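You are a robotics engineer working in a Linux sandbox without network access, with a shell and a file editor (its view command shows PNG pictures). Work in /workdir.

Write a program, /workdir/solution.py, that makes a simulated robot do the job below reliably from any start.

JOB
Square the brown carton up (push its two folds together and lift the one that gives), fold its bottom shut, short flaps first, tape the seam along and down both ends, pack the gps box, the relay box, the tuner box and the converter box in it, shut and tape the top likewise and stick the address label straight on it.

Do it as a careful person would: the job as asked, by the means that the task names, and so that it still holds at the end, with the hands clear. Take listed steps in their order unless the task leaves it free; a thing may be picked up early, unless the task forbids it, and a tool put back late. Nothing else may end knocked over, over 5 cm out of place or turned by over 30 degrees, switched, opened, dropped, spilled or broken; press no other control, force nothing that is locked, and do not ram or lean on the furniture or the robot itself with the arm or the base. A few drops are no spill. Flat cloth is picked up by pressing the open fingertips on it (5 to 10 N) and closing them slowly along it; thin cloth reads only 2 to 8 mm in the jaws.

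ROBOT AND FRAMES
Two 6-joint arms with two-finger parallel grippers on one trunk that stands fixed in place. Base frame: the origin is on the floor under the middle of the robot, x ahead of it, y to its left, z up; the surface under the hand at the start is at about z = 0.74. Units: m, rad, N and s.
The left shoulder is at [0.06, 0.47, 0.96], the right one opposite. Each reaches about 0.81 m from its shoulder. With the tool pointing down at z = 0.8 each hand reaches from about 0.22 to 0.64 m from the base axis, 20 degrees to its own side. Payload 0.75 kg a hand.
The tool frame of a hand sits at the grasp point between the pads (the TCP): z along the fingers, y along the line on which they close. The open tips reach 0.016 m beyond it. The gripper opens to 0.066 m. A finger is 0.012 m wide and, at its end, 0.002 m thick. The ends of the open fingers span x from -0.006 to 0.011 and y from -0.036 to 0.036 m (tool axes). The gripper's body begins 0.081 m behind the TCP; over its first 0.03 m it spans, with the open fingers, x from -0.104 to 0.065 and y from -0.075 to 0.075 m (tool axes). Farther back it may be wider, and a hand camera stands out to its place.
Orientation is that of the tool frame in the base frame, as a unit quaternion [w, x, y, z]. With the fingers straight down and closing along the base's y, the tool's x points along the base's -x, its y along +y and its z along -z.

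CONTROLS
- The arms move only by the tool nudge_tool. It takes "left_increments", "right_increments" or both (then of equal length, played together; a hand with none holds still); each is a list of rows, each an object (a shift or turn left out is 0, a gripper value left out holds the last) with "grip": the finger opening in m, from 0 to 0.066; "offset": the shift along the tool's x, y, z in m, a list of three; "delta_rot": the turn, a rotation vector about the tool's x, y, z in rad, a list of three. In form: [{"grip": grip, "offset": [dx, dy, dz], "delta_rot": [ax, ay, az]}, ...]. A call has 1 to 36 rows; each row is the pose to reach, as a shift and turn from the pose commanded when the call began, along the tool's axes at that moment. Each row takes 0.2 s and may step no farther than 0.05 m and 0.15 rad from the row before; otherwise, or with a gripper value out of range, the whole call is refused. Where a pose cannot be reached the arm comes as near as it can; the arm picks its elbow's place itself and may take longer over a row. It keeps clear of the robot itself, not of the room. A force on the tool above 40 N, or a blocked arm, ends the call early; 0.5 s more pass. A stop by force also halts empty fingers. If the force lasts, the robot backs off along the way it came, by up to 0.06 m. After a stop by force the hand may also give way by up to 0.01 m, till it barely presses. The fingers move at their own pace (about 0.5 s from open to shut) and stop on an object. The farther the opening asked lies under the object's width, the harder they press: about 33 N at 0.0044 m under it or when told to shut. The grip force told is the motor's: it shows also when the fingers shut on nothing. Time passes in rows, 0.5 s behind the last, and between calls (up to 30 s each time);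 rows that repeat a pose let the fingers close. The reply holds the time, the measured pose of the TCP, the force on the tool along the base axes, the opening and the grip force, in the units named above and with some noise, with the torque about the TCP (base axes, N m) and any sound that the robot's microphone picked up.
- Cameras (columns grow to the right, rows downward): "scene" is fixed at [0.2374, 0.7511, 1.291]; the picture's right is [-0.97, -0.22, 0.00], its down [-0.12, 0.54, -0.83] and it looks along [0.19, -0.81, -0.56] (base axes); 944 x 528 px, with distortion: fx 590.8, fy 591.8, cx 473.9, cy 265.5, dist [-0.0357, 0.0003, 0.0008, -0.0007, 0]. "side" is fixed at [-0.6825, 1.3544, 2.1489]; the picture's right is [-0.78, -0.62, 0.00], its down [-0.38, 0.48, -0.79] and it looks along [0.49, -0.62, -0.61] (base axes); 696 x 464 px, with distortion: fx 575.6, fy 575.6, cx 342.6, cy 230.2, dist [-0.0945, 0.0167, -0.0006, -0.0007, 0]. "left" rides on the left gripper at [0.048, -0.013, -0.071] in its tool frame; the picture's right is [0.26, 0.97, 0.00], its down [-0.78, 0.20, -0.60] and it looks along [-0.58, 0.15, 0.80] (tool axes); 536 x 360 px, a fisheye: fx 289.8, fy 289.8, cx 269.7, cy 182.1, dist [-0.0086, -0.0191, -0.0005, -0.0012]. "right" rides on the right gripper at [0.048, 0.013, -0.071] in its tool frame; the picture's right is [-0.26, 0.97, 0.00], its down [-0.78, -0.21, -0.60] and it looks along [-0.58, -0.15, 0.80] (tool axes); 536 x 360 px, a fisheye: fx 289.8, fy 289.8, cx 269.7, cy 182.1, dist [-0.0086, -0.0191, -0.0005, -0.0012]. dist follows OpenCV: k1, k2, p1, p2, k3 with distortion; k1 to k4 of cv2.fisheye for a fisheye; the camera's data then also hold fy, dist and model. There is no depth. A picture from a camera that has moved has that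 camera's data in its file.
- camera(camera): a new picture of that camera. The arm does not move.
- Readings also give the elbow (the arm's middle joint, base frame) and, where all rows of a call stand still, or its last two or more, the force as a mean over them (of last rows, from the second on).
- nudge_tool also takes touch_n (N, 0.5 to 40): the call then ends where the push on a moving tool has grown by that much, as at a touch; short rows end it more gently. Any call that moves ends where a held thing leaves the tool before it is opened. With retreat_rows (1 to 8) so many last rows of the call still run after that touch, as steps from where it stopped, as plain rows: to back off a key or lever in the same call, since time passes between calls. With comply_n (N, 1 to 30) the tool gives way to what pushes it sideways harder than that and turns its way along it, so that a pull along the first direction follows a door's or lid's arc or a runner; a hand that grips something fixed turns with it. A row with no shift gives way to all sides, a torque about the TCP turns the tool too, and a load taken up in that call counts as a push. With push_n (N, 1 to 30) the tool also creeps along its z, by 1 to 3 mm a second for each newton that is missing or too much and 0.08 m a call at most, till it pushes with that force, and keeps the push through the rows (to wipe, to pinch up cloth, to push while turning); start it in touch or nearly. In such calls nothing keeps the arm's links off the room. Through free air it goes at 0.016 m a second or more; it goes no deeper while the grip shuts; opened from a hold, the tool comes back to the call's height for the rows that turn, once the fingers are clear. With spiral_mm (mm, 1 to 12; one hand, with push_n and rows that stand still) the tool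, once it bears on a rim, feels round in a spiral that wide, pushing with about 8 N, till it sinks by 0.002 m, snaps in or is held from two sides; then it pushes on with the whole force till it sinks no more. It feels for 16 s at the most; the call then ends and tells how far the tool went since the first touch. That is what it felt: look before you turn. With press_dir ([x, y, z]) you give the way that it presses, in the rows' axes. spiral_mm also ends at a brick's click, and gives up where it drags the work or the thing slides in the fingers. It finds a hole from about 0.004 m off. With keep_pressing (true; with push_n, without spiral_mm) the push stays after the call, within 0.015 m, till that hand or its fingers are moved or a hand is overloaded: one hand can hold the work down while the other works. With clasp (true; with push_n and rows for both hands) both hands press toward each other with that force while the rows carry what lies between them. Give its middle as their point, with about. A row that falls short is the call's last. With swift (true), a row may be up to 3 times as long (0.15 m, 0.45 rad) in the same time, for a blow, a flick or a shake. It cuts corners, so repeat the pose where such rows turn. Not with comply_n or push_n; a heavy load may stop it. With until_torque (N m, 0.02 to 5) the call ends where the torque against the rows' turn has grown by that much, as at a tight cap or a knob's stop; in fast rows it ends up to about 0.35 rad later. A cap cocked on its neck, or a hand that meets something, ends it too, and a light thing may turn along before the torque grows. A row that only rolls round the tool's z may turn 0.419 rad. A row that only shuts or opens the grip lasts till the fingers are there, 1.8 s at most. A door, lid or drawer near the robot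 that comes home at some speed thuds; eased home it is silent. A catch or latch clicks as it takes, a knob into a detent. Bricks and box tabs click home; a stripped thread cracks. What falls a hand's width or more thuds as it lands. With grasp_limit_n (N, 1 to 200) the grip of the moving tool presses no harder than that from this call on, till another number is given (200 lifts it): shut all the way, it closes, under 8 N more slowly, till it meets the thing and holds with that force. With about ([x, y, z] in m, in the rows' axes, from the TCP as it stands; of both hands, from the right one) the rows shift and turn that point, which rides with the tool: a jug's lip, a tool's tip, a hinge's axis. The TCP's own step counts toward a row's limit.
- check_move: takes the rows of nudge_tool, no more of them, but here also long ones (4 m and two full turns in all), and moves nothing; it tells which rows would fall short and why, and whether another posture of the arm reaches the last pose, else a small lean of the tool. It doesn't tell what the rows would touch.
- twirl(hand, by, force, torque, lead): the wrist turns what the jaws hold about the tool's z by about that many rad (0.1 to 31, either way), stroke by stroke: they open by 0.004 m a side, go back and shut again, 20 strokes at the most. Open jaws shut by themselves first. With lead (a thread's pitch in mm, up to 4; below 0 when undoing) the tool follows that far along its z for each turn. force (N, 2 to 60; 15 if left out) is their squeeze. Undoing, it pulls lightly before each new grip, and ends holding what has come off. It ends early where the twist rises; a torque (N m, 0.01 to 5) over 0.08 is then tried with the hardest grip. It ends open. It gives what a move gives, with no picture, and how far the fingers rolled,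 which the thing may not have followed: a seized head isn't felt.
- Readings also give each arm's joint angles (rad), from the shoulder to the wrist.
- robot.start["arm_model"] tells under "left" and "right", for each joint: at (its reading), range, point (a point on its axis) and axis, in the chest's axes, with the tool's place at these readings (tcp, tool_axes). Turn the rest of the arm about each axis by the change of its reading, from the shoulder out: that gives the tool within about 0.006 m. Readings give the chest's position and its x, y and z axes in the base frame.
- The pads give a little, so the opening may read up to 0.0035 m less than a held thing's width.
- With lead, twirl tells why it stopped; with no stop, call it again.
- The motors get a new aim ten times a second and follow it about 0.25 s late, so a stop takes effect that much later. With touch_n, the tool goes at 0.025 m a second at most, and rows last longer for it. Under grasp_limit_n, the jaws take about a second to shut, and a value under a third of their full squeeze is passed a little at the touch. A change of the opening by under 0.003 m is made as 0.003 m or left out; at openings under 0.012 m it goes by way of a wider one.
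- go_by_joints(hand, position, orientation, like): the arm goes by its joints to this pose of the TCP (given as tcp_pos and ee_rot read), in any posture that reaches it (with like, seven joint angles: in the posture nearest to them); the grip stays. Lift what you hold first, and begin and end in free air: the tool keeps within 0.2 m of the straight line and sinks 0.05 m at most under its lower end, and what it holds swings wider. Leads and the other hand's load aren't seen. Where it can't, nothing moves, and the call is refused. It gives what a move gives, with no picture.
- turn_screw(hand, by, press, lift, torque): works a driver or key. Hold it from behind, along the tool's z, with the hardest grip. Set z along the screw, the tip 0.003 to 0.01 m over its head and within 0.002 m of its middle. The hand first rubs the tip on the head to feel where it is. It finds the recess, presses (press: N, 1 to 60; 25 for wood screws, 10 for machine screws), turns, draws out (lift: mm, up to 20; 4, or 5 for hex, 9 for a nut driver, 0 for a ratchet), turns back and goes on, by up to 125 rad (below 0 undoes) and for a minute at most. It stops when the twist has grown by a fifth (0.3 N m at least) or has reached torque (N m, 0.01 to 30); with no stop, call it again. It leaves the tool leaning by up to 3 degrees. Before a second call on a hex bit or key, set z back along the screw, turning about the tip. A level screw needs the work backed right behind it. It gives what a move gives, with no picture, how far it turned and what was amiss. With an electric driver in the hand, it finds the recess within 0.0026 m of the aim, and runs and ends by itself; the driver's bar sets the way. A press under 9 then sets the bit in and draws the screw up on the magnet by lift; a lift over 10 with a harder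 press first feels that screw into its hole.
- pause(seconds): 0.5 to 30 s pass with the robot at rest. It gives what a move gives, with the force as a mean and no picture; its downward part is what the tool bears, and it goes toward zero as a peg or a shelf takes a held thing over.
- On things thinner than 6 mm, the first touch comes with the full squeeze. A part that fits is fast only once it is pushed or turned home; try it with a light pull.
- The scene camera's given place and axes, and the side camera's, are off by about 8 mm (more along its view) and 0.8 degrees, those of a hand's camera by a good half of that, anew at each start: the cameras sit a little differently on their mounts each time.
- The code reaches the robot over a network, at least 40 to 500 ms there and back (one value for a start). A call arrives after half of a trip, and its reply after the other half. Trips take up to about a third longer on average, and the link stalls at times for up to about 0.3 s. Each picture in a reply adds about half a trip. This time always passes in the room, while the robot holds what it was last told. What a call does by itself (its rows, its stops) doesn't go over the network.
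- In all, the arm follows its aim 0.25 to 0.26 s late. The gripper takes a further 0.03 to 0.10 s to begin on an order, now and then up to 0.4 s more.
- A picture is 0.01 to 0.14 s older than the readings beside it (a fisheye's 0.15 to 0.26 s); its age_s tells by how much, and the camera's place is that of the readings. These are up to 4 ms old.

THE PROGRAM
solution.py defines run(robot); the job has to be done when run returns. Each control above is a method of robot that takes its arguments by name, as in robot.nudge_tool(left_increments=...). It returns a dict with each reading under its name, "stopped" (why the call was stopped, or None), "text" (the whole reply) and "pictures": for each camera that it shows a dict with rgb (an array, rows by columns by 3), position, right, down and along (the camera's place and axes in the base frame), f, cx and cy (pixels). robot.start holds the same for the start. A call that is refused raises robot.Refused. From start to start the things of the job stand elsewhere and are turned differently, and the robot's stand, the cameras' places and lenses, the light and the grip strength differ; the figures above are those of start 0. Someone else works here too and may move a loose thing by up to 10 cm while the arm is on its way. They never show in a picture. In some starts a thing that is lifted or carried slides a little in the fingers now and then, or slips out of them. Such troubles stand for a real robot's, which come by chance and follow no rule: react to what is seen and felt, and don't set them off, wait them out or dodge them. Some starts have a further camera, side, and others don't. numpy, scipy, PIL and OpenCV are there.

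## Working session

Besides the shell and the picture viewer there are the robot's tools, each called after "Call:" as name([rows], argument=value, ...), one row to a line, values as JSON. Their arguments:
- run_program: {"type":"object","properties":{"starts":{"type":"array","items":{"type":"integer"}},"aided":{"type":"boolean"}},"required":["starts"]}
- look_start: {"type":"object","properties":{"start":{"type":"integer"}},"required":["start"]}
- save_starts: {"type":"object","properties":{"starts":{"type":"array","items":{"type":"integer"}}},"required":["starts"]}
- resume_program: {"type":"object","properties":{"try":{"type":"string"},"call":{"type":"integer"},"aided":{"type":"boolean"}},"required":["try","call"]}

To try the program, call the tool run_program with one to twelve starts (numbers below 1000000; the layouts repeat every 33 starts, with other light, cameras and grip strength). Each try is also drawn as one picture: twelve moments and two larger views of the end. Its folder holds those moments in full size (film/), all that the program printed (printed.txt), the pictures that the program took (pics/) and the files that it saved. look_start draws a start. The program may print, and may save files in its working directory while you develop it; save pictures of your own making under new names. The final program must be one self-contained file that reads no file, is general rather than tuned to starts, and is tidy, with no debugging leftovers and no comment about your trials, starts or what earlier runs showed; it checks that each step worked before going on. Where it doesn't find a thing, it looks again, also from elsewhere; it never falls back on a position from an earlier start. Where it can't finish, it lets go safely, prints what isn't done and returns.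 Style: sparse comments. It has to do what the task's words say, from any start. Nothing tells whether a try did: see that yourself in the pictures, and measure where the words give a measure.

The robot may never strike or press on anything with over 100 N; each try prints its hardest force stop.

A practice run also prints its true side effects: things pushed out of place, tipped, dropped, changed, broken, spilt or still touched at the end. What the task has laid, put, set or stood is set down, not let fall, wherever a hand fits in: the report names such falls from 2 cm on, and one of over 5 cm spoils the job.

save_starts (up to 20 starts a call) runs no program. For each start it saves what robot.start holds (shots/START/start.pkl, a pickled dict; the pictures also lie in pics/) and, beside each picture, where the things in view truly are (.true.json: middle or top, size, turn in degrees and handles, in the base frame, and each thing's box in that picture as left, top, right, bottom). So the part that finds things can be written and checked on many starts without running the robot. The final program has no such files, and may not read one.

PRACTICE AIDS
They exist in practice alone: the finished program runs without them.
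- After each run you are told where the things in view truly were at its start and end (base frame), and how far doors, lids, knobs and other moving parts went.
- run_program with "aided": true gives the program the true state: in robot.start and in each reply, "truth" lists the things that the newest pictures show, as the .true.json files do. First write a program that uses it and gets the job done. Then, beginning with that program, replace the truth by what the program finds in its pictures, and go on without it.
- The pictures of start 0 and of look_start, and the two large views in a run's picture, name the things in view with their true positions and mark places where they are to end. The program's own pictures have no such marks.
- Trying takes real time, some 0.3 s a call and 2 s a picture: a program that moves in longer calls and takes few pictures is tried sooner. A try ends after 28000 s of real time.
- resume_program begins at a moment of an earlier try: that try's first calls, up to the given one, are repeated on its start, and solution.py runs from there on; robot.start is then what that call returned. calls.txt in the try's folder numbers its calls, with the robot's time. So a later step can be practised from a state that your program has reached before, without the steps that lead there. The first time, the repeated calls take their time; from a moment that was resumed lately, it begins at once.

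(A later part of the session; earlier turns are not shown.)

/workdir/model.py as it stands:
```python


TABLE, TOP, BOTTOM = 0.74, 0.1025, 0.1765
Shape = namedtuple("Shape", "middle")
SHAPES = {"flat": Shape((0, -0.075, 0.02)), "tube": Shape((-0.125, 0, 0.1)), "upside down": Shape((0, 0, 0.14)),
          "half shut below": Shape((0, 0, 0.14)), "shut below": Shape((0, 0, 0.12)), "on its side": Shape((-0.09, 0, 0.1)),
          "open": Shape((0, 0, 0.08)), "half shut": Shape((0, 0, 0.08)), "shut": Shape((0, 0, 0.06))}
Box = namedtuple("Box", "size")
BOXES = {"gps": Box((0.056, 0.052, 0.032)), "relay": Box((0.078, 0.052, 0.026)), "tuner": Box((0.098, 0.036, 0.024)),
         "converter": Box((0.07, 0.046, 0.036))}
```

```bash
cd /workdir && ls && wc -l core.py see.py cal.py model.py job.py aid.py dev.py
```

```text
aid.py
an1.py
an2.py
an3.py
an4.py
an5.py
ba0.py
ba1.py
ba2.py
ba3.py
cal.py
cam.py
core.py
dev.py
dry.py
e1.py
e10.py
e11.py
e12.py
e2.py
e3.py
e4.py
e5.py
e6.py
e7.py
e8.py
e9.py
fv.py
go
insp.py
job.py
kin.py
lay.py
layouts.pkl
lib0.py
lib1.py
lp.py
main.py
mk
mklay.py
model.py
mont.py
off.py
pics
pl.py
pv.py
runs
see.py
shots
solution.py
st1.py
st2.py
st3.py
st4.py
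st5.py
start0
v
  331 core.py
   50 see.py
   80 cal.py
   10 model.py
  536 job.py
   34 aid.py
  117 dev.py
 1158 total
```

```bash
cd /workdir && cat core.py see.py cal.py model.py
```

```text
from collections import namedtuple
from itertools import combinations, product

import cv2
import numpy as np
from numpy.linalg import norm
from scipy.optimize import least_squares
from scipy.spatial.transform import Rotation

HANDS = ("left", "right")
UP = np.array([0.0, 0.0, 1.0])


class Failed(Exception):
    pass


# ---------------------------------------------------------------- geometry

def vec(*a):
    return np.array(a, float)


def unit(v):
    return v / norm(v, axis=-1, keepdims=True)


def wrap(deg, period=360):
    return (deg + period / 2) % period - period / 2


def cos(deg):
    return np.cos(np.radians(deg))


def sin(deg):
    return np.sin(np.radians(deg))


def rot(v):
    return cv2.Rodrigues(np.asarray(v, float))[0]


def rotvec(R):
    return Rotation.from_matrix(R).as_rotvec()


def Rx(deg):
    c, s = cos(deg), sin(deg)
    return np.array([[1, 0, 0], [0, c, -s], [0, s, c]])


def Ry(deg):
    c, s = cos(deg), sin(deg)
    return np.array([[c, 0, s], [0, 1, 0], [-s, 0, c]])


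def Rz(deg):
    c, s = cos(deg), sin(deg)
    return np.array([[c, -s, 0], [s, c, 0], [0, 0, 1]])


def pose(p=(0, 0, 0), R=np.eye(3)):
    T = np.eye(4)
    T[:3, :3], T[:3, 3] = R, p
    return T


def inv(T):
    return pose(-T[:3, :3].T @ T[:3, 3], T[:3, :3].T)


def apply(T, points):
    return np.asarray(points, float) @ T[:3, :3].T + T[:3, 3]


def shifted(T, d):
    return pose(T[:3, 3] + d, T[:3, :3])


def heading(v):
    return np.degrees(np.arctan2(v[1], v[0]))


def blend(A, B, t):
    Ra = A[:3, :3]
    return pose(A[:3, 3] * (1 - t) + B[:3, 3] * t, Ra @ rot(rotvec(Ra.T @ B[:3, :3]) * t))


def gap(A, B):
    return norm(A[:3, 3] - B[:3, 3]), norm(rotvec(A[:3, :3].T @ B[:3, :3]))


def pointing(azimuth, pitch, roll=0):
    """Tool attitude; at roll 0 the jaws close level and the camera is underneath."""
    return Rz(azimuth) @ Ry(pitch + 90) @ Rz(roll)


def tips_at(p, R, side=0.0):
    """Tool pose that puts the finger ends, or a point `side` along the jaws from them, at p."""
    return pose(p - R @ vec(0, side, TIP), R)


# -------------------------------------------------------------- kinematics

SIDE = {"left": -1, "right": 1}
SHOULDER = {"left": vec(0.06, 0.47, 0.96), "right": vec(0.06, -0.47, 0.96)}
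UPPER, FORE, HAND = np.hypot(0.3, 0.05955), 0.3, 0.1997
CRANK = np.arctan2(0.05955, 0.3)
LOW = vec(-3.05, -1.81, 0.04, -3.05, -1.83, -3.05)
HIGH = vec(3.05, 1.22, 3.10, 3.05, 2.19, 3.05)
TIP, OPEN = 0.016, 0.066
# How the soft joints come to rest beside their aim: a fixed part, and a part for each N m of the arm's weight.
SAG = np.array([[0, 3.2, 3.3, 0, -1, 0], [0, 1.38, 0.91, 10, 8, 0]]) / 1000
DRAG = np.array([[2, 2.7, 3.7, 1.8, 2.4, 2], [0, 0.93, 0.71, 1.4, 2.2, 6]]) / 1000
STIFF = vec(70, 240, 225, 80, 190, 10)
NO_PUSH = np.zeros(3)


def forward(hand, q):
    s, d = SIDE[hand], np.degrees(q)
    waist = Rz(s * d[0])
    elbow = SHOULDER[hand] + UPPER * waist @ vec(np.sin(q[1] + CRANK), 0, np.cos(q[1] + CRANK))
    fore = waist @ Ry(d[1] + d[2] - 90)
    R = fore @ Rx(s * d[3]) @ Ry(d[4]) @ Rx(s * d[5]) @ Ry(90)
    return pose(elbow + FORE * fore[:, 0] + HAND * R[:, 2], R)


def inverse(hand, T, flip=1):
    s, R = SIDE[hand], T[:3, :3]
    w = T[:3, 3] - HAND * R[:, 2] - SHOULDER[hand]
    d = norm(w)
    if not 0.08 < d < UPPER + FORE - 0.002:
        return None
    yaw = np.arctan2(w[1], w[0])
    q1 = np.arccos(w[2] / d) - np.arccos((UPPER ** 2 + d * d - FORE ** 2) / (2 * UPPER * d)) - CRANK
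    q2 = np.pi + CRANK - np.arccos((UPPER ** 2 + FORE ** 2 - d * d) / (2 * UPPER * FORE))
    M = (Rz(np.degrees(yaw)) @ Ry(np.degrees(q1 + q2) - 90)).T @ R @ Ry(-90)
    return vec(s * yaw, q1, q2, s * np.arctan2(flip * M[1, 0], -flip * M[2, 0]),
               flip * np.arccos(np.clip(M[0, 0], -1, 1)), s * np.arctan2(flip * M[0, 1], flip * M[0, 2]))


def jacobian(hand, q, point):
    """How a point that rides with the tool moves with each joint."""
    def tips(q):
        return apply(forward(hand, q), point)
    return np.column_stack([(tips(q + d) - tips(q - d)) / 2e-4 for d in 1e-4 * np.eye(6)])


def own_weight(hand, q):
    upper, fore = 6.3 * np.sin(q[1] + CRANK), 2.9 * np.sin(q[1] + q[2])
    return vec(0, upper + fore, fore, 0, 0, 0) - 9.3 * jacobian(hand, q, (0, 0, -0.11))[2]


class Arm:
    """One arm. Poses are true ones: the readings corrected by `offsets` and `shift`."""

    def __init__(self, hand):
        self.hand = hand
        self.offsets, self.shift = np.zeros(6), np.zeros(3)
        self.trim, self.slip, self.push = np.zeros(6), np.zeros(6), NO_PUSH
        self.working, self.burden, self.grip = vec(0, 0, TIP), None, OPEN
        self.mount = self.read = self.aim = self.sent = self.width = self.force = None

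    def true_pose(self, q):
        return shifted(forward(self.hand, q + self.offsets), self.shift)

    def postures(self, T, flip=0):
        found = [inverse(self.hand, shifted(T, -self.shift), f) for f in ((flip,) if flip else (1, -1))]
        found = [q - self.offsets for q in found if q is not None]
        return [q for q in found if np.all(q > LOW + 0.02) and np.all(q < HIGH - 0.02)]

    def need(self, T, near=(0, 0, 0, 0, 0, 0), flip=0):
        found = self.postures(T, flip)
        if not found:
            raise Failed("the %s hand cannot reach %s" % (self.hand, T[:3, 3].round(3)))
        return min(found, key=lambda q: norm(q - near))

    def follow(self, T, last):
        """The next joints on a path. Where the wrist is nearly straight, the attitude yields a little."""
        q = self.need(T, last)
        if np.abs(q - last).max() < 0.2:
            return q

        def miss(x):
            D = inv(T) @ self.true_pose(x)
            return np.r_[D[:3, 3] + (D[:3, :3] - np.eye(3)) @ self.working, 0.03 * rotvec(D[:3, :3]), 0.002 * (x - last)]
        fit = least_squares(miss, np.clip(last, LOW + 0.02, HIGH - 0.02), bounds=(LOW, HIGH), max_nfev=8)
        if norm(fit.fun[:6]) > 0.005:
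            raise Failed("the %s wrist would pass its limit" % self.hand)
        return fit.x

    @property
    def at(self):
        return self.true_pose(self.read)

    @property
    def goal(self):
        return self.true_pose(self.aim)

    @property
    def lag(self):
        return self.goal[:3, 3] - self.at[:3, 3]

    def command(self, q, push=NO_PUSH):
        """The pose to send so that the arm stands at q and bears on the work with `push`."""
        self.slip = np.clip(self.slip + (q - self.aim) / 0.004, -1, 1)
        self.aim, self.push = q, push
        torque = jacobian(self.hand, q, self.working).T @ push if push.any() else 0
        if self.burden:
            weight, centre = self.burden
            torque = torque + jacobian(self.hand, q, centre)[2] * weight
        weight = own_weight(self.hand, q)
        drag = (DRAG[0] + DRAG[1] * np.abs(weight - torque)) * self.slip
        return forward(self.hand, q - SAG[0] - SAG[1] * weight + drag + self.trim + torque / STIFF)


Way = namedtuple("Way", "pose grip push", defaults=(None, NO_PUSH))


class Bot:
    def __init__(self, robot):
        self.robot = robot
        self.arm = {h: Arm(h) for h in HANDS}
        self.left, self.right = self.arm["left"], self.arm["right"]
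        self.take(robot.start)
        for h in HANDS:
            self.sync(h)

    def take(self, reply):
        self.reply = reply
        for h, arm in self.arm.items():
            arm.read = np.delete(reply[h + "_joint angles"], 2)
            arm.width = reply[h + "_gripper_width"]
            arm.force = np.array(reply[h + "_ft_force"])

    def sync(self, hand):
        """Rows count from the commanded pose, so give the arm a known one where it stands."""
        self.jump(hand, self.arm[hand].read)

    def jump(self, hand, q):
        arm = self.arm[hand]
        arm.aim, arm.slip, arm.trim = arm.read, np.zeros(6), np.zeros(6)
        arm.sent = arm.command(q)
        x, y, z, w = Rotation.from_matrix(arm.sent[:3, :3]).as_quat().tolist()
        self.take(self.robot.go_by_joints(hand=hand, position=arm.sent[:3, 3].tolist(), orientation=[w, x, y, z],
                                          like=np.insert(q, 2, 0).tolist()))

    def play(self, rows, **options):
        """rows: for each hand, equally many (joints, grip, push)."""
        for first in range(0, len(next(iter(rows.values()))), 36):
            call = {}
            for h, part in rows.items():
                arm, base = self.arm[h], inv(self.arm[h].sent)
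                call[h + "_increments"] = out = []
                for q, grip, push in part[first:first + 36]:
                    arm.sent = arm.command(q, push)
                    step = base @ arm.sent
                    out.append({"offset": step[:3, 3].tolist(), "delta_rot": rotvec(step[:3, :3]).tolist()})
                    if grip is not None and grip != arm.grip:
                        out[-1]["grip"] = arm.grip = float(np.clip(grip, 0, OPEN))
            self.take(self.robot.nudge_tool(**call, **options))
            why = self.reply["stopped"] or next((k for k in self.reply if "out of reach" in k), None)
            if why:
                for h in rows:
                    self.sync(h)
                raise Failed(why)
        for h in rows:
            arm = self.arm[h]
            if abs(arm.aim[3] - arm.read[3]) > 1:
                arm.aim = arm.need(arm.goal, arm.read)

    def move(self, speed=0.17, by_joints=False, flips={}, hold=1, squeeze=None, **paths):
        """Each hand gets a pose, a Way or a list of them; the hands pass their waypoints together.
        By joints, flips may tell for a hand which way its wrist is to bend."""
        paths = {h: [w if isinstance(w, Way) else Way(w) for w in (p if isinstance(p, list) else [p])]
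                 for h, p in paths.items()}
        rows = {h: [(self.arm[h].aim, self.arm[h].grip, self.arm[h].push)] for h in paths}
        for k in range(max(map(len, paths.values()))):
            ends = {h: p[min(k, len(p) - 1)] for h, p in paths.items()}
            far, turn = np.max([gap(self.arm[h].true_pose(rows[h][-1][0]), w.pose) for h, w in ends.items()], axis=0)
            steps = 12 if by_joints else 1 + int(max(far / 0.02, turn / 0.06))
            legs = {h: self.leg(self.arm[h], rows[h][-1][0], w.pose, steps, by_joints, flips.get(h, 0))
                    for h, w in ends.items()}
            clock = np.cumsum([0, *np.max([self.pace(self.arm[h], legs[h], speed) for h in paths], axis=0)])
            n = max(1, int(clock[-1] + 0.95)) + max(int(norm(w.push - rows[h][-1][2]) / 3) for h, w in ends.items())
            for h, w in ends.items():
                _, grip, push = rows[h][-1]
                wider = 0 if w.grip is None else w.grip - grip
                for t in np.arange(1, n + 1) / n:
                    q = vec(*(np.interp(t * clock[-1], clock, joint) for joint in legs[h].T))
                    rows[h].append((q, grip + wider * t, push + (w.push - push) * t))
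        self.play({h: r[1:] + r[-1:] * hold for h, r in rows.items()}, **({"grasp_limit_n": squeeze} if squeeze else {}))

    @staticmethod
    def leg(arm, q, T, steps, by_joints, flip):
        if by_joints:
            return np.linspace(q, arm.need(T, q / 3, flip), steps + 1)
        qs, start = [q], arm.true_pose(q)
        for k in range(steps):
            qs.append(arm.follow(blend(start, T, (k + 1) / steps), qs[-1]))
        return np.array(qs)

    @staticmethod
    def pace(arm, qs, speed):
        """Rows for each step of a leg. Far out the arm droops, and must go slowly so as not to count as blocked."""
        Ts = np.array([forward(arm.hand, q) for q in qs])
        far, turn = np.transpose([gap(a, b) for a, b in zip(Ts, Ts[1:])])
        rise = np.diff(Ts[:, 2, 3]) / (far + 1e-9)
        droop = vec(*(own_weight(arm.hand, q)[1] for q in qs[1:])) ** 2 * (0.00023 if arm.burden else 0.00016)
        speed = np.clip((0.056 - droop * (0.6 + 0.4 * rise)) / 0.25, 0.02, speed)
        return np.max([far / (0.2 * speed), turn / 0.11, np.abs(np.diff(qs, axis=0)).max(1) / 0.2], axis=0) + 1e-6

    def settle(self, *hands, tol=0.001):
        """In free air, trim away what is left between aim and reading."""
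        for _ in range(2):
            arms = [self.arm[h] for h in hands if norm(self.arm[h].lag) > tol]
            for arm in arms:
                arm.trim = np.clip(arm.trim + 0.8 * (arm.aim - arm.read), -0.03, 0.03)
            if arms:
                self.play({arm.hand: [(arm.aim, None, NO_PUSH)] * 2 for arm in arms})

    def bear(self, hand, push, reach=0.02):
        """Press on what the hand touches, following it by up to `reach` where it gives way."""
        arm, way, gone = self.arm[hand], unit(push), 0.0
        for _ in range(4):
            step = min(-arm.lag @ way, reach - gone)
            if abs(step) < 0.001 and np.allclose(arm.push, push):
                break
            gone += step
            self.move(speed=0.05, **{hand: Way(shifted(arm.goal, way * step), push=push)})


# ------------------------------------------------------------------ vision

FINGER = np.array([(x, y, z) for z, xs, ys in ((0.018, (-0.007, 0.012), (-0.001, 0.004)),
                                               (-0.045, (-0.024, 0.019), (0.001, 0.026)),
                                               (-0.067, (-0.03, 0.02), (0.001, 0.05))) for x in xs for y in ys])


class View:
    """A picture of a hand's fisheye camera, placed by the calibrated arm."""

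    def __init__(self, arm, picture):
        self.arm, self.read, self.width, self.rgb = arm, arm.read, arm.width, np.asarray(picture["rgb"])
        self.f, self.c = vec(picture["f"], picture["fy"]), vec(picture["cx"], picture["cy"])
        self.bend = np.r_[picture["dist"][::-1], 1]
        if arm.mount is None:
            axes = Rotation.from_matrix(np.column_stack([picture[k] for k in ("right", "down", "along")]))
            arm.mount = inv(forward(arm.hand, arm.read)) @ pose(picture["position"], axes.as_matrix())

    @property
    def frame(self):
        return self.arm.true_pose(self.read) @ self.arm.mount

    def pixels(self, local):
        r = np.hypot(local[..., 0], local[..., 1]) + 1e-9
        angle = np.minimum(np.arctan2(r, local[..., 2]), 1.3)
        return local[..., :2] * (angle * np.polyval(self.bend, angle ** 2) / r)[..., None] * self.f + self.c

    def project(self, points):
        return self.pixels(apply(inv(self.frame), points))

    def rays(self, pixels):
        """Directions in the camera's axes."""
        u = (pixels - self.c) / self.f
        r = angle = norm(u, axis=-1) + 1e-9
        for _ in range(6):
            angle = r / np.polyval(self.bend, angle ** 2)
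        return np.concatenate([u * (np.sin(angle) / r)[..., None], np.cos(angle)[..., None]], -1)

    def free(self):
        """Where neither the fingers nor the lens's rim are in the way."""
        mask = np.zeros(self.rgb.shape[:2], np.uint8)
        cv2.circle(mask, self.c.astype(int).tolist(), 282, 1, -1)
        for s in (1, -1):
            corners = apply(inv(self.arm.mount), (FINGER + vec(0, self.width / 2, 0)) * vec(1, s, 1))
            for part in (corners[:8], corners[4:]):
                cloud = np.linspace(part[:, None], part[None], 6).reshape(-1, 3)
                cv2.fillConvexPoly(mask, cv2.convexHull(self.pixels(cloud).astype(np.int32)), 0)
        return cv2.erode(mask, np.ones((7, 7)), borderValue=0)


# ------------------------------------------------------------- calibration

# Joint angles, the same for both arms, from which the table is seen in many attitudes.
SURVEY = [(0.69, 0.47, 1.0, 0.1, 1.83, 0.53), (0.8, 0.11, 1.45, 0.37, 1.32, 0.76), (0.95, -0.17, 2.25, -0.67, 0.9, 0.41),
          (0.8, 0.23, 1.28, -0.11, 1.43, 1.76), (0.57, 0.38, 1.15, 0.69, 1.23, 2.26), (-0.16, -0.17, 2.24, 1.14, 1.23, 0.73),
          (0.62, 0.22, 1.86, 1.36, 0.6, 1.23), (1.14, 0.04, 2.24, 1.62, -0.77, 1.04), (0.13, -0.15, 1.95, 0.02, 1.47, 0.13),
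          (0.49, 0.15, 1.49, 0.08, 1.65, 0.49)]
# The spread of an arm's joint offsets, of its foot's shift and of its camera's shift and turn.
SPREAD = np.repeat([0.02, 0.05, 0.001, 0.005, 0.01], 3)


def features(view):
    grey = cv2.cvtColor(view.rgb, cv2.COLOR_RGB2GRAY)
    grey = np.clip(grey * (190 / np.percentile(grey, 90)), 0, 255).astype(np.uint8)
    points, looks = cv2.SIFT_create(1500, contrastThreshold=0.012).detectAndCompute(grey, view.free())
    if len(points) < 2:
        return np.zeros((2, 3)), np.zeros((2, 128), np.float32)
    return view.rays(vec(*(p.pt for p in points))), np.sqrt(looks / looks.sum(1, keepdims=True))


def matches(views):
    """Rays that meet the same point: the two views' numbers, and the ray in each."""
    found, pairs = [features(v) for v in views], []
    for i, j in combinations(range(len(views)), 2):
        alike = found[i][1] @ found[j][1].T
        rows, best = np.arange(len(alike)), alike.argmax(1)
        first, mutual = alike[rows, best], alike.argmax(0)[best] == rows
        alike[rows, best] = 0
        keep = mutual & (1 - first < 0.7 * (1 - alike.max(1)))
        u, v, A, B = found[i][0][keep], found[j][0][best[keep]], views[i].frame, views[j].frame
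        keep = np.abs(np.cross(u @ A[:3, :3].T, v @ B[:3, :3].T) @ unit(A[:3, 3] - B[:3, 3])) < 0.15
        u, v = u[keep], v[keep]
        if len(u) >= 12:
            keep = cv2.findEssentialMat(u[:, :2] / u[:, 2:], v[:, :2] / v[:, 2:], np.eye(3), cv2.RANSAC, 0.999, 0.005)[1]
            keep = np.flatnonzero(keep)
            if len(keep) >= 12:
                pairs += [(i, j, u[k], v[k]) for k in keep[::1 + len(keep) // 80]]
    return [np.array(column) for column in zip(*pairs)]


def calibrate(arms, views):
    """Sets each arm's offsets so that matched rays meet. Returns how many then do."""
    pairs = matches(views)
    if not pairs:
        return 0
    I, J, U, V = pairs
    mounts = [arm.mount for arm in arms]

    def misses(x):
        for arm, mount, p in zip(arms, mounts, x.reshape(2, -1) * SPREAD):
            arm.offsets, arm.shift, arm.mount = p[:6], p[6:9], mount @ pose(p[9:12], rot(p[12:]))
        T = np.array([view.frame for view in views])
        u, v = np.einsum("nij,nj->ni", T[I, :3, :3], U), np.einsum("nij,nj->ni", T[J, :3, :3], V)
        base = T[I, :3, 3] - T[J, :3, 3]
        nu, nv = np.cross(u, base), np.cross(v, base)
        return views[0].f[0] * (nu * v).sum(1) / np.sqrt((nu * nu + nv * nv).sum(1) + 1e-12)
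    x = np.zeros(2 * len(SPREAD))
    for scale in (16, 12, 8, 5, 3, 2, 1, 0.7, 0.7, 0.7):
        miss = misses(x)
        slope = np.column_stack([(misses(x + d) - miss) / 1e-3 for d in 1e-3 * np.eye(len(x))])
        weighted = slope.T * 0.2 / (scale ** 2 + miss ** 2)
        x -= np.linalg.solve(weighted @ slope + np.eye(len(x)), weighted @ miss + x)
    return int((np.abs(misses(x)) < 1).sum())


def look(b, *hands):
    """Pictures taken at rest."""
    b.take(b.robot.pause(seconds=0.5))
    return [View(b.arm[h], b.robot.camera(camera=h)["pictures"][h]) for h in hands]


def survey(b):
    views = []
    for q in SURVEY:
        b.move(by_joints=True, flips=dict.fromkeys(HANDS, np.sign(q[4])),
               **{h: b.arm[h].true_pose(vec(*q)) for h in HANDS})
        views += look(b, *HANDS)
    return views


TABLE, TOP, BOTTOM = 0.74, 0.1025, 0.1765
Shape = namedtuple("Shape", "middle")
SHAPES = {"flat": Shape((0, -0.075, 0.02)), "tube": Shape((-0.125, 0, 0.1)), "upside down": Shape((0, 0, 0.14)),
          "half shut below": Shape((0, 0, 0.14)), "shut below": Shape((0, 0, 0.12)), "on its side": Shape((-0.09, 0, 0.1)),
          "open": Shape((0, 0, 0.08)), "half shut": Shape((0, 0, 0.08)), "shut": Shape((0, 0, 0.06))}
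Box = namedtuple("Box", "size")
BOXES = {"gps": Box((0.056, 0.052, 0.032)), "relay": Box((0.078, 0.052, 0.026)), "tuner": Box((0.098, 0.036, 0.024)),
         "converter": Box((0.07, 0.046, 0.036))}
```

```bash
cd /workdir && sed -n 1,290p job.py
```

```text
# ----------------------------------------------------------------- looking

def vantage(hand, spot, far=0.17, turn=0):
    azimuth = heading(spot - SHOULDER[hand]) + turn * SIDE[hand]
    return tips_at(spot + Rz(azimuth) @ vec(-far, 0, 0.21), pointing(azimuth, 73))


def rise(b, spot, *hands, far=0.17, turn=0):
    b.move(by_joints=True, flips=dict.fromkeys(hands, 1), **{h: Way(vantage(h, spot, far, turn), OPEN) for h in hands})


def seek(b, what, find, spot, *hands, far=0.17):
    """Looks at a spot from above, and then from elsewhere, until `find` has an answer."""
    views = []
    for farther, higher, turn in ((0, 0, 0), (0.04, 0.04, 18), (0.08, 0.02, -12)):
        rise(b, spot + UP * higher, *hands, far=far + farther, turn=turn)
        views += look(b, *hands)
        found = find(views)
        if found is not None:
            return found
    raise Failed("%s is not to be seen" % what)


def inspect(b, near, *states, hands=HANDS, far=0.17):
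    """Finds the carton, and tells in which of the states it is."""
    spot = apply(near, SHAPES[states[0]].middle)
    state, b.carton = seek(b, "the carton", lambda views: find_carton(views, near, states), spot, *hands, far=far)
    show(b, 'seen ' + state)  #D
    return state


def advance(b, before, after, step, tries=3):
    """Repeats a step until the carton is seen in the state that it leads to."""
    for attempt in range(tries):
        if inspect(b, step(attempt), after, before) == after:
            return
    raise Failed("the carton stays %s" % before)


def clearance(discs, F, low, high):
    local = apply(inv(F), discs * vec(1, 1, 0))[:, :2]
    return (norm(local - np.clip(local, low, high), axis=1) - discs[:, 2]).min()


def together(ways):
    return {h: [way[h] for way in ways] for h in HANDS}


# ---------------------------------------------------------------- squaring

CORNER = vec(0.0105, 0, TIP)


def corner_at(F, p, R, side=0.0, grip=0, push=NO_PUSH):
    """Puts the camera-side corner of the finger ends at p; all in the frame F."""
    return Way(F @ pose(vec(*p) - R @ (CORNER + vec(0, side, 0)), R), grip, F[:3, :3] @ push)


def room_for_flat(discs):
    """Where the flat carton lies well in reach with room for a finger at each fold."""
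    def merit(place):
        x, y, yaw = place
        F = pose((x, y, TABLE), Rz(yaw))
        room = min(clearance(discs, F, (-0.126, -0.26), (0.126, 0.11)), clearance(discs, F, (-0.02, -0.3), (0.02, 0.13)))
        return min(room, 0.012) - 0.15 * abs(x - 0.445) - 0.05 * abs(y - 0.03) - 0.0004 * abs(yaw)
    x, y, yaw = max(product(np.arange(0.425, 0.49, 0.01), np.arange(-0.06, 0.1, 0.005), range(-12, 20, 4)), key=merit)
    return pose((x, y, TABLE), Rz(yaw))


def hover(b, ways):
    """Brings the hands over the flat carton, and follows it if it is then seen elsewhere."""
    for _ in range(4):
        before = b.carton
        b.move(by_joints=True, flips=dict.fromkeys(HANDS, 1), **ways(before))
        seen = find_carton(look(b, *HANDS), before, ["flat"])
        if seen is None:
            inspect(b, before, "flat")
            continue
        b.carton = seen[1]
        if gap(before, b.carton)[0] < 0.015:
            return b.carton
    raise Failed("the flat carton is not where it was seen")


def drag(b, goal):
    def fingers(F, z, press=0):
        return {h: Way(F @ tips_at(vec(0, y, z), pointing(90 * SIDE[h], 81, 180)), 0, -UP * press)
                for h, y in (("left", 0.08), ("right", -0.2))}
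    for _ in range(3):
        far, turn = gap(b.carton, goal)
        if far < 0.012 and turn < 0.06:
            return
        C = hover(b, lambda F: fingers(F, 0.1))
        beyond = shifted(goal, 0.008 * unit(goal[:3, 3] - C[:3, 3]))
        b.move(**fingers(C, 0.03))
        b.move(speed=0.05, **together([fingers(C, 0.01), fingers(C, 0.008, 7)]))
        b.move(speed=0.07, **together([fingers(beyond, 0.008, 7), fingers(goal, 0.008, 7), fingers(goal, 0.012)]))
        show(b, 'dragged')  #D
        b.carton = goal
        b.move(**fingers(goal, 0.1))
        hover(b, lambda F: fingers(F, 0.1))


def square(b, attempt):
    """The left hand stops one fold while the right pushes the other and leads it up and over."""
    right = b.right

    def stop(F, y, z, pitch=78.5, push=NO_PUSH):
        return corner_at(F, (0, y, z), pointing(-90, pitch, 180), push=push)

    def lead(F, y, z, pitch=83, push=NO_PUSH):
        return corner_at(F, (0.005, y, z), pointing(90, pitch, 180), push=push)

    def corner(T):
        return apply(inv(C) @ T, CORNER)

    C = hover(b, lambda F: dict(left=stop(F, 0.116, 0.1), right=lead(F, -0.266, 0.1)))
    b.move(left=stop(C, 0.116, 0.02), right=lead(C, -0.266, 0.02))
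    b.move(speed=0.04, left=stop(C, 0.116, 0.004, push=-UP * 7), right=lead(C, -0.266, 0.005))
    b.move(speed=0.03, right=lead(C, -0.25, 0.005, push=vec(0, 4, 0))); show(b, 'close up')

    # The finger must meet the fold between its two layers, so its height is felt from the table.
    y = corner(right.at)[1] - 0.004
    b.move(speed=0.04, right=[lead(C, y, 0.006), lead(C, y, 0.001, push=-UP * 3)])
    height = corner(right.at)[2] + (0.0042, 0.0034, 0.005)[attempt % 3]
    b.move(speed=0.03, right=shifted(right.goal, UP * (height - corner(right.goal)[2] - 0.003)))
    for _ in range(7):
        missing = height - corner(right.at)[2]
        if missing < 0.0005:
            break
        b.move(speed=0.03, right=shifted(right.goal, UP * min(0.8 * missing, 0.004)))
    b.play({"right": [(right.aim + vec(turn, 0, 0, 0, 0, 0), None, NO_PUSH) for turn in (0.01, 0.02, 0.03, 0.04, 0.05, 0.05)]})
    print('   height %.1f over %.1f' % (height * 1000, (corner(right.at)[2] - height) * 1000))  #D
    _, y, z = corner(right.at)

    def arc(a, force, slid=0.0, pitch=83, slant=1.0, up=0.0):
        return lead(C, y + 0.15 * (1 - cos(a)) - slid, z + 0.15 * sin(a) - 0.005 + 0.003 * min(a / 45, 1) + up, pitch,
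                    vec(0, cos(a * slant), -sin(a * slant)) * force)

    def back(a, force, slid, pitch, up=0.0):
        return stop(C, 0.116 - slid - up * cos(a), 0.007 + up * sin(a), pitch, vec(0, -force, 0))

    def span():
        return norm(corner(right.at) - corner(b.left.at))

    b.move(speed=0.04, right=[Way(right.at, push=C[:3, 1] * 7), arc(12, 8, slant=0)])
    flat = span()
    for a in (12, 28):
        b.move(speed=0.04, hold=2, right=arc(a, 20, slant=0.5), left=stop(C, 0.116, 0.004, push=vec(0, -8.4, -4)))
        show(b, 'push %.1f' % ((flat - span()) * 1000))  #D
    if flat - span() < 0.006:
        b.move(speed=0.05, right=lead(C, y - 0.004, z + 0.005), left=stop(C, 0.118, 0.006))
        b.move(right=lead(C, y - 0.004, 0.12), left=stop(C, 0.118, 0.12))
        return C
    slid = np.clip(C[1, 3] + 0.045, 0, 0.12)
    b.move(speed=0.06, right=[arc(30, 7), arc(40, 7, slid / 3), arc(50, 7, slid / 1.5, 80), arc(60, 8, slid, 77), arc(72, 12, slid, 75), arc(84, 17, slid, 75)],
           left=[back(30, 6, 0, 75), back(40, 7, slid / 3, 73), back(50, 7, slid / 1.5, 73), back(60, 7, slid, 70), back(72, 6, slid, 64, 0.005),
                 back(84, 4, slid, 57, 0.02)]); show(b, 'arc84')

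    # From here the table's friction holds the carton. The creases spring back, so the walls go well past upright.
    b.move(speed=0.1, left=stop(C, 0.15 - slid, 0.05, 57), right=arc(96, 17, slid, 75)); show(b, 'arc96')
    b.move(left=stop(C, 0.26 - slid, 0.2, 57))
    b.move(speed=0.06, hold=12, right=[arc(108, 11, slid, 75), arc(120, 6, slid, 75), arc(135, 4, slid, 75)]); show(b, 'arc135')
    b.move(speed=0.08, right=[arc(120, 0, slid, 75, up=0.005), arc(100, 0, slid, 75, up=0.03)])
    b.move(right=arc(90, 0, slid + 0.04, 75, up=0.08))
    return C @ pose((0.1255, -slid, 0))


# ----------------------------------------------------------------- turning

def pinch(K, pitch, grip=None, back=0.0, press=0):
    """Both hands at the short flaps."""
    R = pointing(0, pitch)
    return {h: Way(K @ pose(vec(0, -SIDE[h] * 0.11, 0) - back * R[:, 2], R), grip, -UP * press) for h in HANDS}


def stand_up(b, goal, length):
    """Takes the lying carton by its near short flaps and turns it up over its far edge."""
    start, end = b.carton, goal @ pose((-0.078, 0, 0))

    def flaps(F, tilt):
        return F @ pose(Ry(tilt) @ vec(-length, 0, 0.078))

    def carried(t):
        F = shifted(blend(start, end, np.clip(1.25 * t - 0.25, 0, 1)), UP * 0.025 * min(1, 4 * t))
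        return pinch(flaps(F, (105 - low) * t), low + (105 - low) * t)

    # The flatter the hands begin, the farther they can turn it; near the robot its platform is in their way.
    lying = flaps(start, 0)
    low = np.interp(lying[0, 3] - 0.11 * abs(lying[1, 0]), (0.28, 0.32), (46, 31))
    b.move(by_joints=True, **pinch(shifted(lying, UP * 0.1), 48, 0.05, 0.07))
    b.move(**pinch(lying, 48, back=0.05))
    b.settle(*HANDS)
    b.move(speed=0.08, **together([pinch(lying, 48, back=0.01), pinch(lying, low)]))
    b.move(hold=5, squeeze=20, **pinch(lying, low, 0)); show(b, 'pinched %.1f %.1f low %d' % (b.left.width * 1000, b.right.width * 1000, low))
    b.move(speed=0.1, **together([carried(t) for t in np.arange(1, 9) / 8])); show(b, 'carried')
    b.move(speed=0.04, **pinch(flaps(end, 105 - low), 105, press=4)); show(b, 'foot')
    b.move(speed=0.06, squeeze=8, **together([pinch(flaps(end, tilt), pitch, press=4) for tilt, pitch in
                                               zip(np.linspace(105 - low, 90, 4), (105, 104, 100, 94))])); show(b, 'rolled')
    b.move(**pinch(flaps(end, 90), 92))
    b.move(hold=3, squeeze=200, **pinch(flaps(end, 90), 88, 0.04))
    b.move(**pinch(flaps(end, 90), 70, back=0.06))
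    return goal


def lay_down(b):
    """Clasps the standing carton between the finger ends, about which it swings on to its side."""
    start, end = b.carton @ pose((0.078, 0, 0)), pose((0.325, -0.04, TABLE), Rz(5))

    def clasp(F, tilt, lift=0.0, half=0.112, squeeze=0.0, press=0.0):
        K, ways = F @ pose(Ry(tilt) @ vec(-0.125, 0, 0.1315) + UP * lift), {}
        for h, s in SIDE.items():
            R = Ry(min(tilt, 60) - 15) @ pointing(90 * s, 8)
            ways[h] = Way(K @ pose(vec(0, -s * half, 0) - R @ vec(-0.0055, 0, TIP), R), 0, s * squeeze * K[:3, 1] - UP * press)
        return ways

    b.move(by_joints=True, flips={"left": -1, "right": 1}, **clasp(start, 0, 0.12, 0.15))
    b.move(**clasp(start, 0, 0, 0.135))
    b.settle(*HANDS)
    b.move(speed=0.05, **together([clasp(start, 0), clasp(start, 0, squeeze=8)])); show(b, 'clasped')
    b.move(speed=0.1, **together([clasp(blend(start, end, t), 62 * t, 0.02, squeeze=8) for t in np.linspace(0, 1, 6)])); show(b, 'turned')
    b.move(speed=0.06, **together([clasp(end, a, squeeze=6, press=1.5) for a in (62, 72, 81, 90)]))
    b.move(speed=0.05, **together([clasp(end, 90), clasp(end, 90, half=0.14)]))
    b.move(**clasp(end, 90, 0.13, 0.16))
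    return end @ pose((0.18, 0, 0))


def carry(b, goal):
    def flaps(K, up=0.0):
        return K @ pose((0.018, 0, 0.16 + up))
    start = b.carton
    b.move(by_joints=True, **pinch(flaps(start, 0.02), 70, 0.04, 0.06))
    b.settle(*HANDS)
    b.move(speed=0.08, **together([pinch(flaps(start), 70, back=0.04), pinch(flaps(start), 70)]))
    b.move(hold=5, squeeze=20, **pinch(flaps(start), 70, 0)); show(b, 'pinched %.1f %.1f' % (b.left.width * 1000, b.right.width * 1000))
    b.move(speed=0.08, **together([pinch(flaps(blend(start, goal, t), 0.018), 70) for t in np.linspace(0, 1, 4)]))
    b.move(speed=0.05, **pinch(flaps(goal), 70))
    b.move(hold=3, squeeze=200, **pinch(flaps(goal), 70, 0.04))
    b.move(**pinch(flaps(goal), 70, back=0.06))
    return goal


# ----------------------------------------------------------------- folding

SPAN = 0.046


def fold_shorts(b, rim):
    """Both at once, so that the carton stays put, and so far in that they spring back to level."""
    B = shifted(b.carton, UP * rim)

    def shorts(a, r, force=0.0, up=0.0):
        y, z = 0.11 - r * sin(a) + 0.002 * cos(a), -0.0035 + r * cos(a) + 0.002 * sin(a) + up
        pitch = np.interp(a, (60, 100, 150), (30, 40, 70))
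        return {h: corner_at(B, (0, -s * y, z), pointing(90 * s, pitch), push=vec(0, s * cos(a), -sin(a)) * force)
                for h, s in SIDE.items()}

    b.move(by_joints=True, **shorts(-35, 0.09, up=0.07))
    b.move(**shorts(-35, 0.075))
    b.move(speed=0.12, **together([shorts(a, np.interp(a, (90, 150), (0.05, 0.025)), np.interp(a, (0, 20, 90, 155), (0, 3, 4, 9)))
                                   for a in (*range(-15, 141, 15), 155)])); show(b, 'shorts in')
    b.take(b.robot.pause(seconds=12))
    b.move(**together([shorts(120, 0.03), shorts(80, 0.047), shorts(20, 0.11), shorts(0, 0.14)]))
    return b.carton


def astride(B, z, force=0):
    """The left hand's open fingers, one on each long flap."""
    return corner_at(B, (0, 0.06, z), pointing(-90, 40), 0, SPAN, -UP * force)


def fold_longs(b, rim):
    """Each hand hooks one long flap down; the left then holds both."""
    B = shifted(b.carton, UP * rim)

    def longs(a, force=0.0, up=0.0, out=0.0):
        slope, lap = min(18, 90 - a), np.interp(a, (0, 70), (0.02, 0.035))
        x = 0.075 - 0.075 * sin(a) + 0.002 * cos(a) + lap * cos(slope)
        z = 0.075 * cos(a) + 0.002 * sin(a) - lap * sin(slope) + up
        return {h: corner_at(B @ pose(R=Rz(turn)), (x, -0.06 - out, z), pointing(60, 24), 0.002,
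                             push=vec(-sin(slope), 0, -cos(slope)) * force) for h, turn in (("left", 180), ("right", 0))}

    b.move(by_joints=True, flips={"left": -1}, **longs(0, up=0.06, out=0.06))
    b.move(**longs(0, up=0.015))
    b.settle(*HANDS)
    for part in (((0, 2), (10, 5), (22, 7)), ((35, 7), (50, 6)), ((65, 6), (80, 9), (90, 12))):
        b.move(speed=0.08, **together([longs(a, force) for a, force in part]))
    show(b, '90')  #D
```

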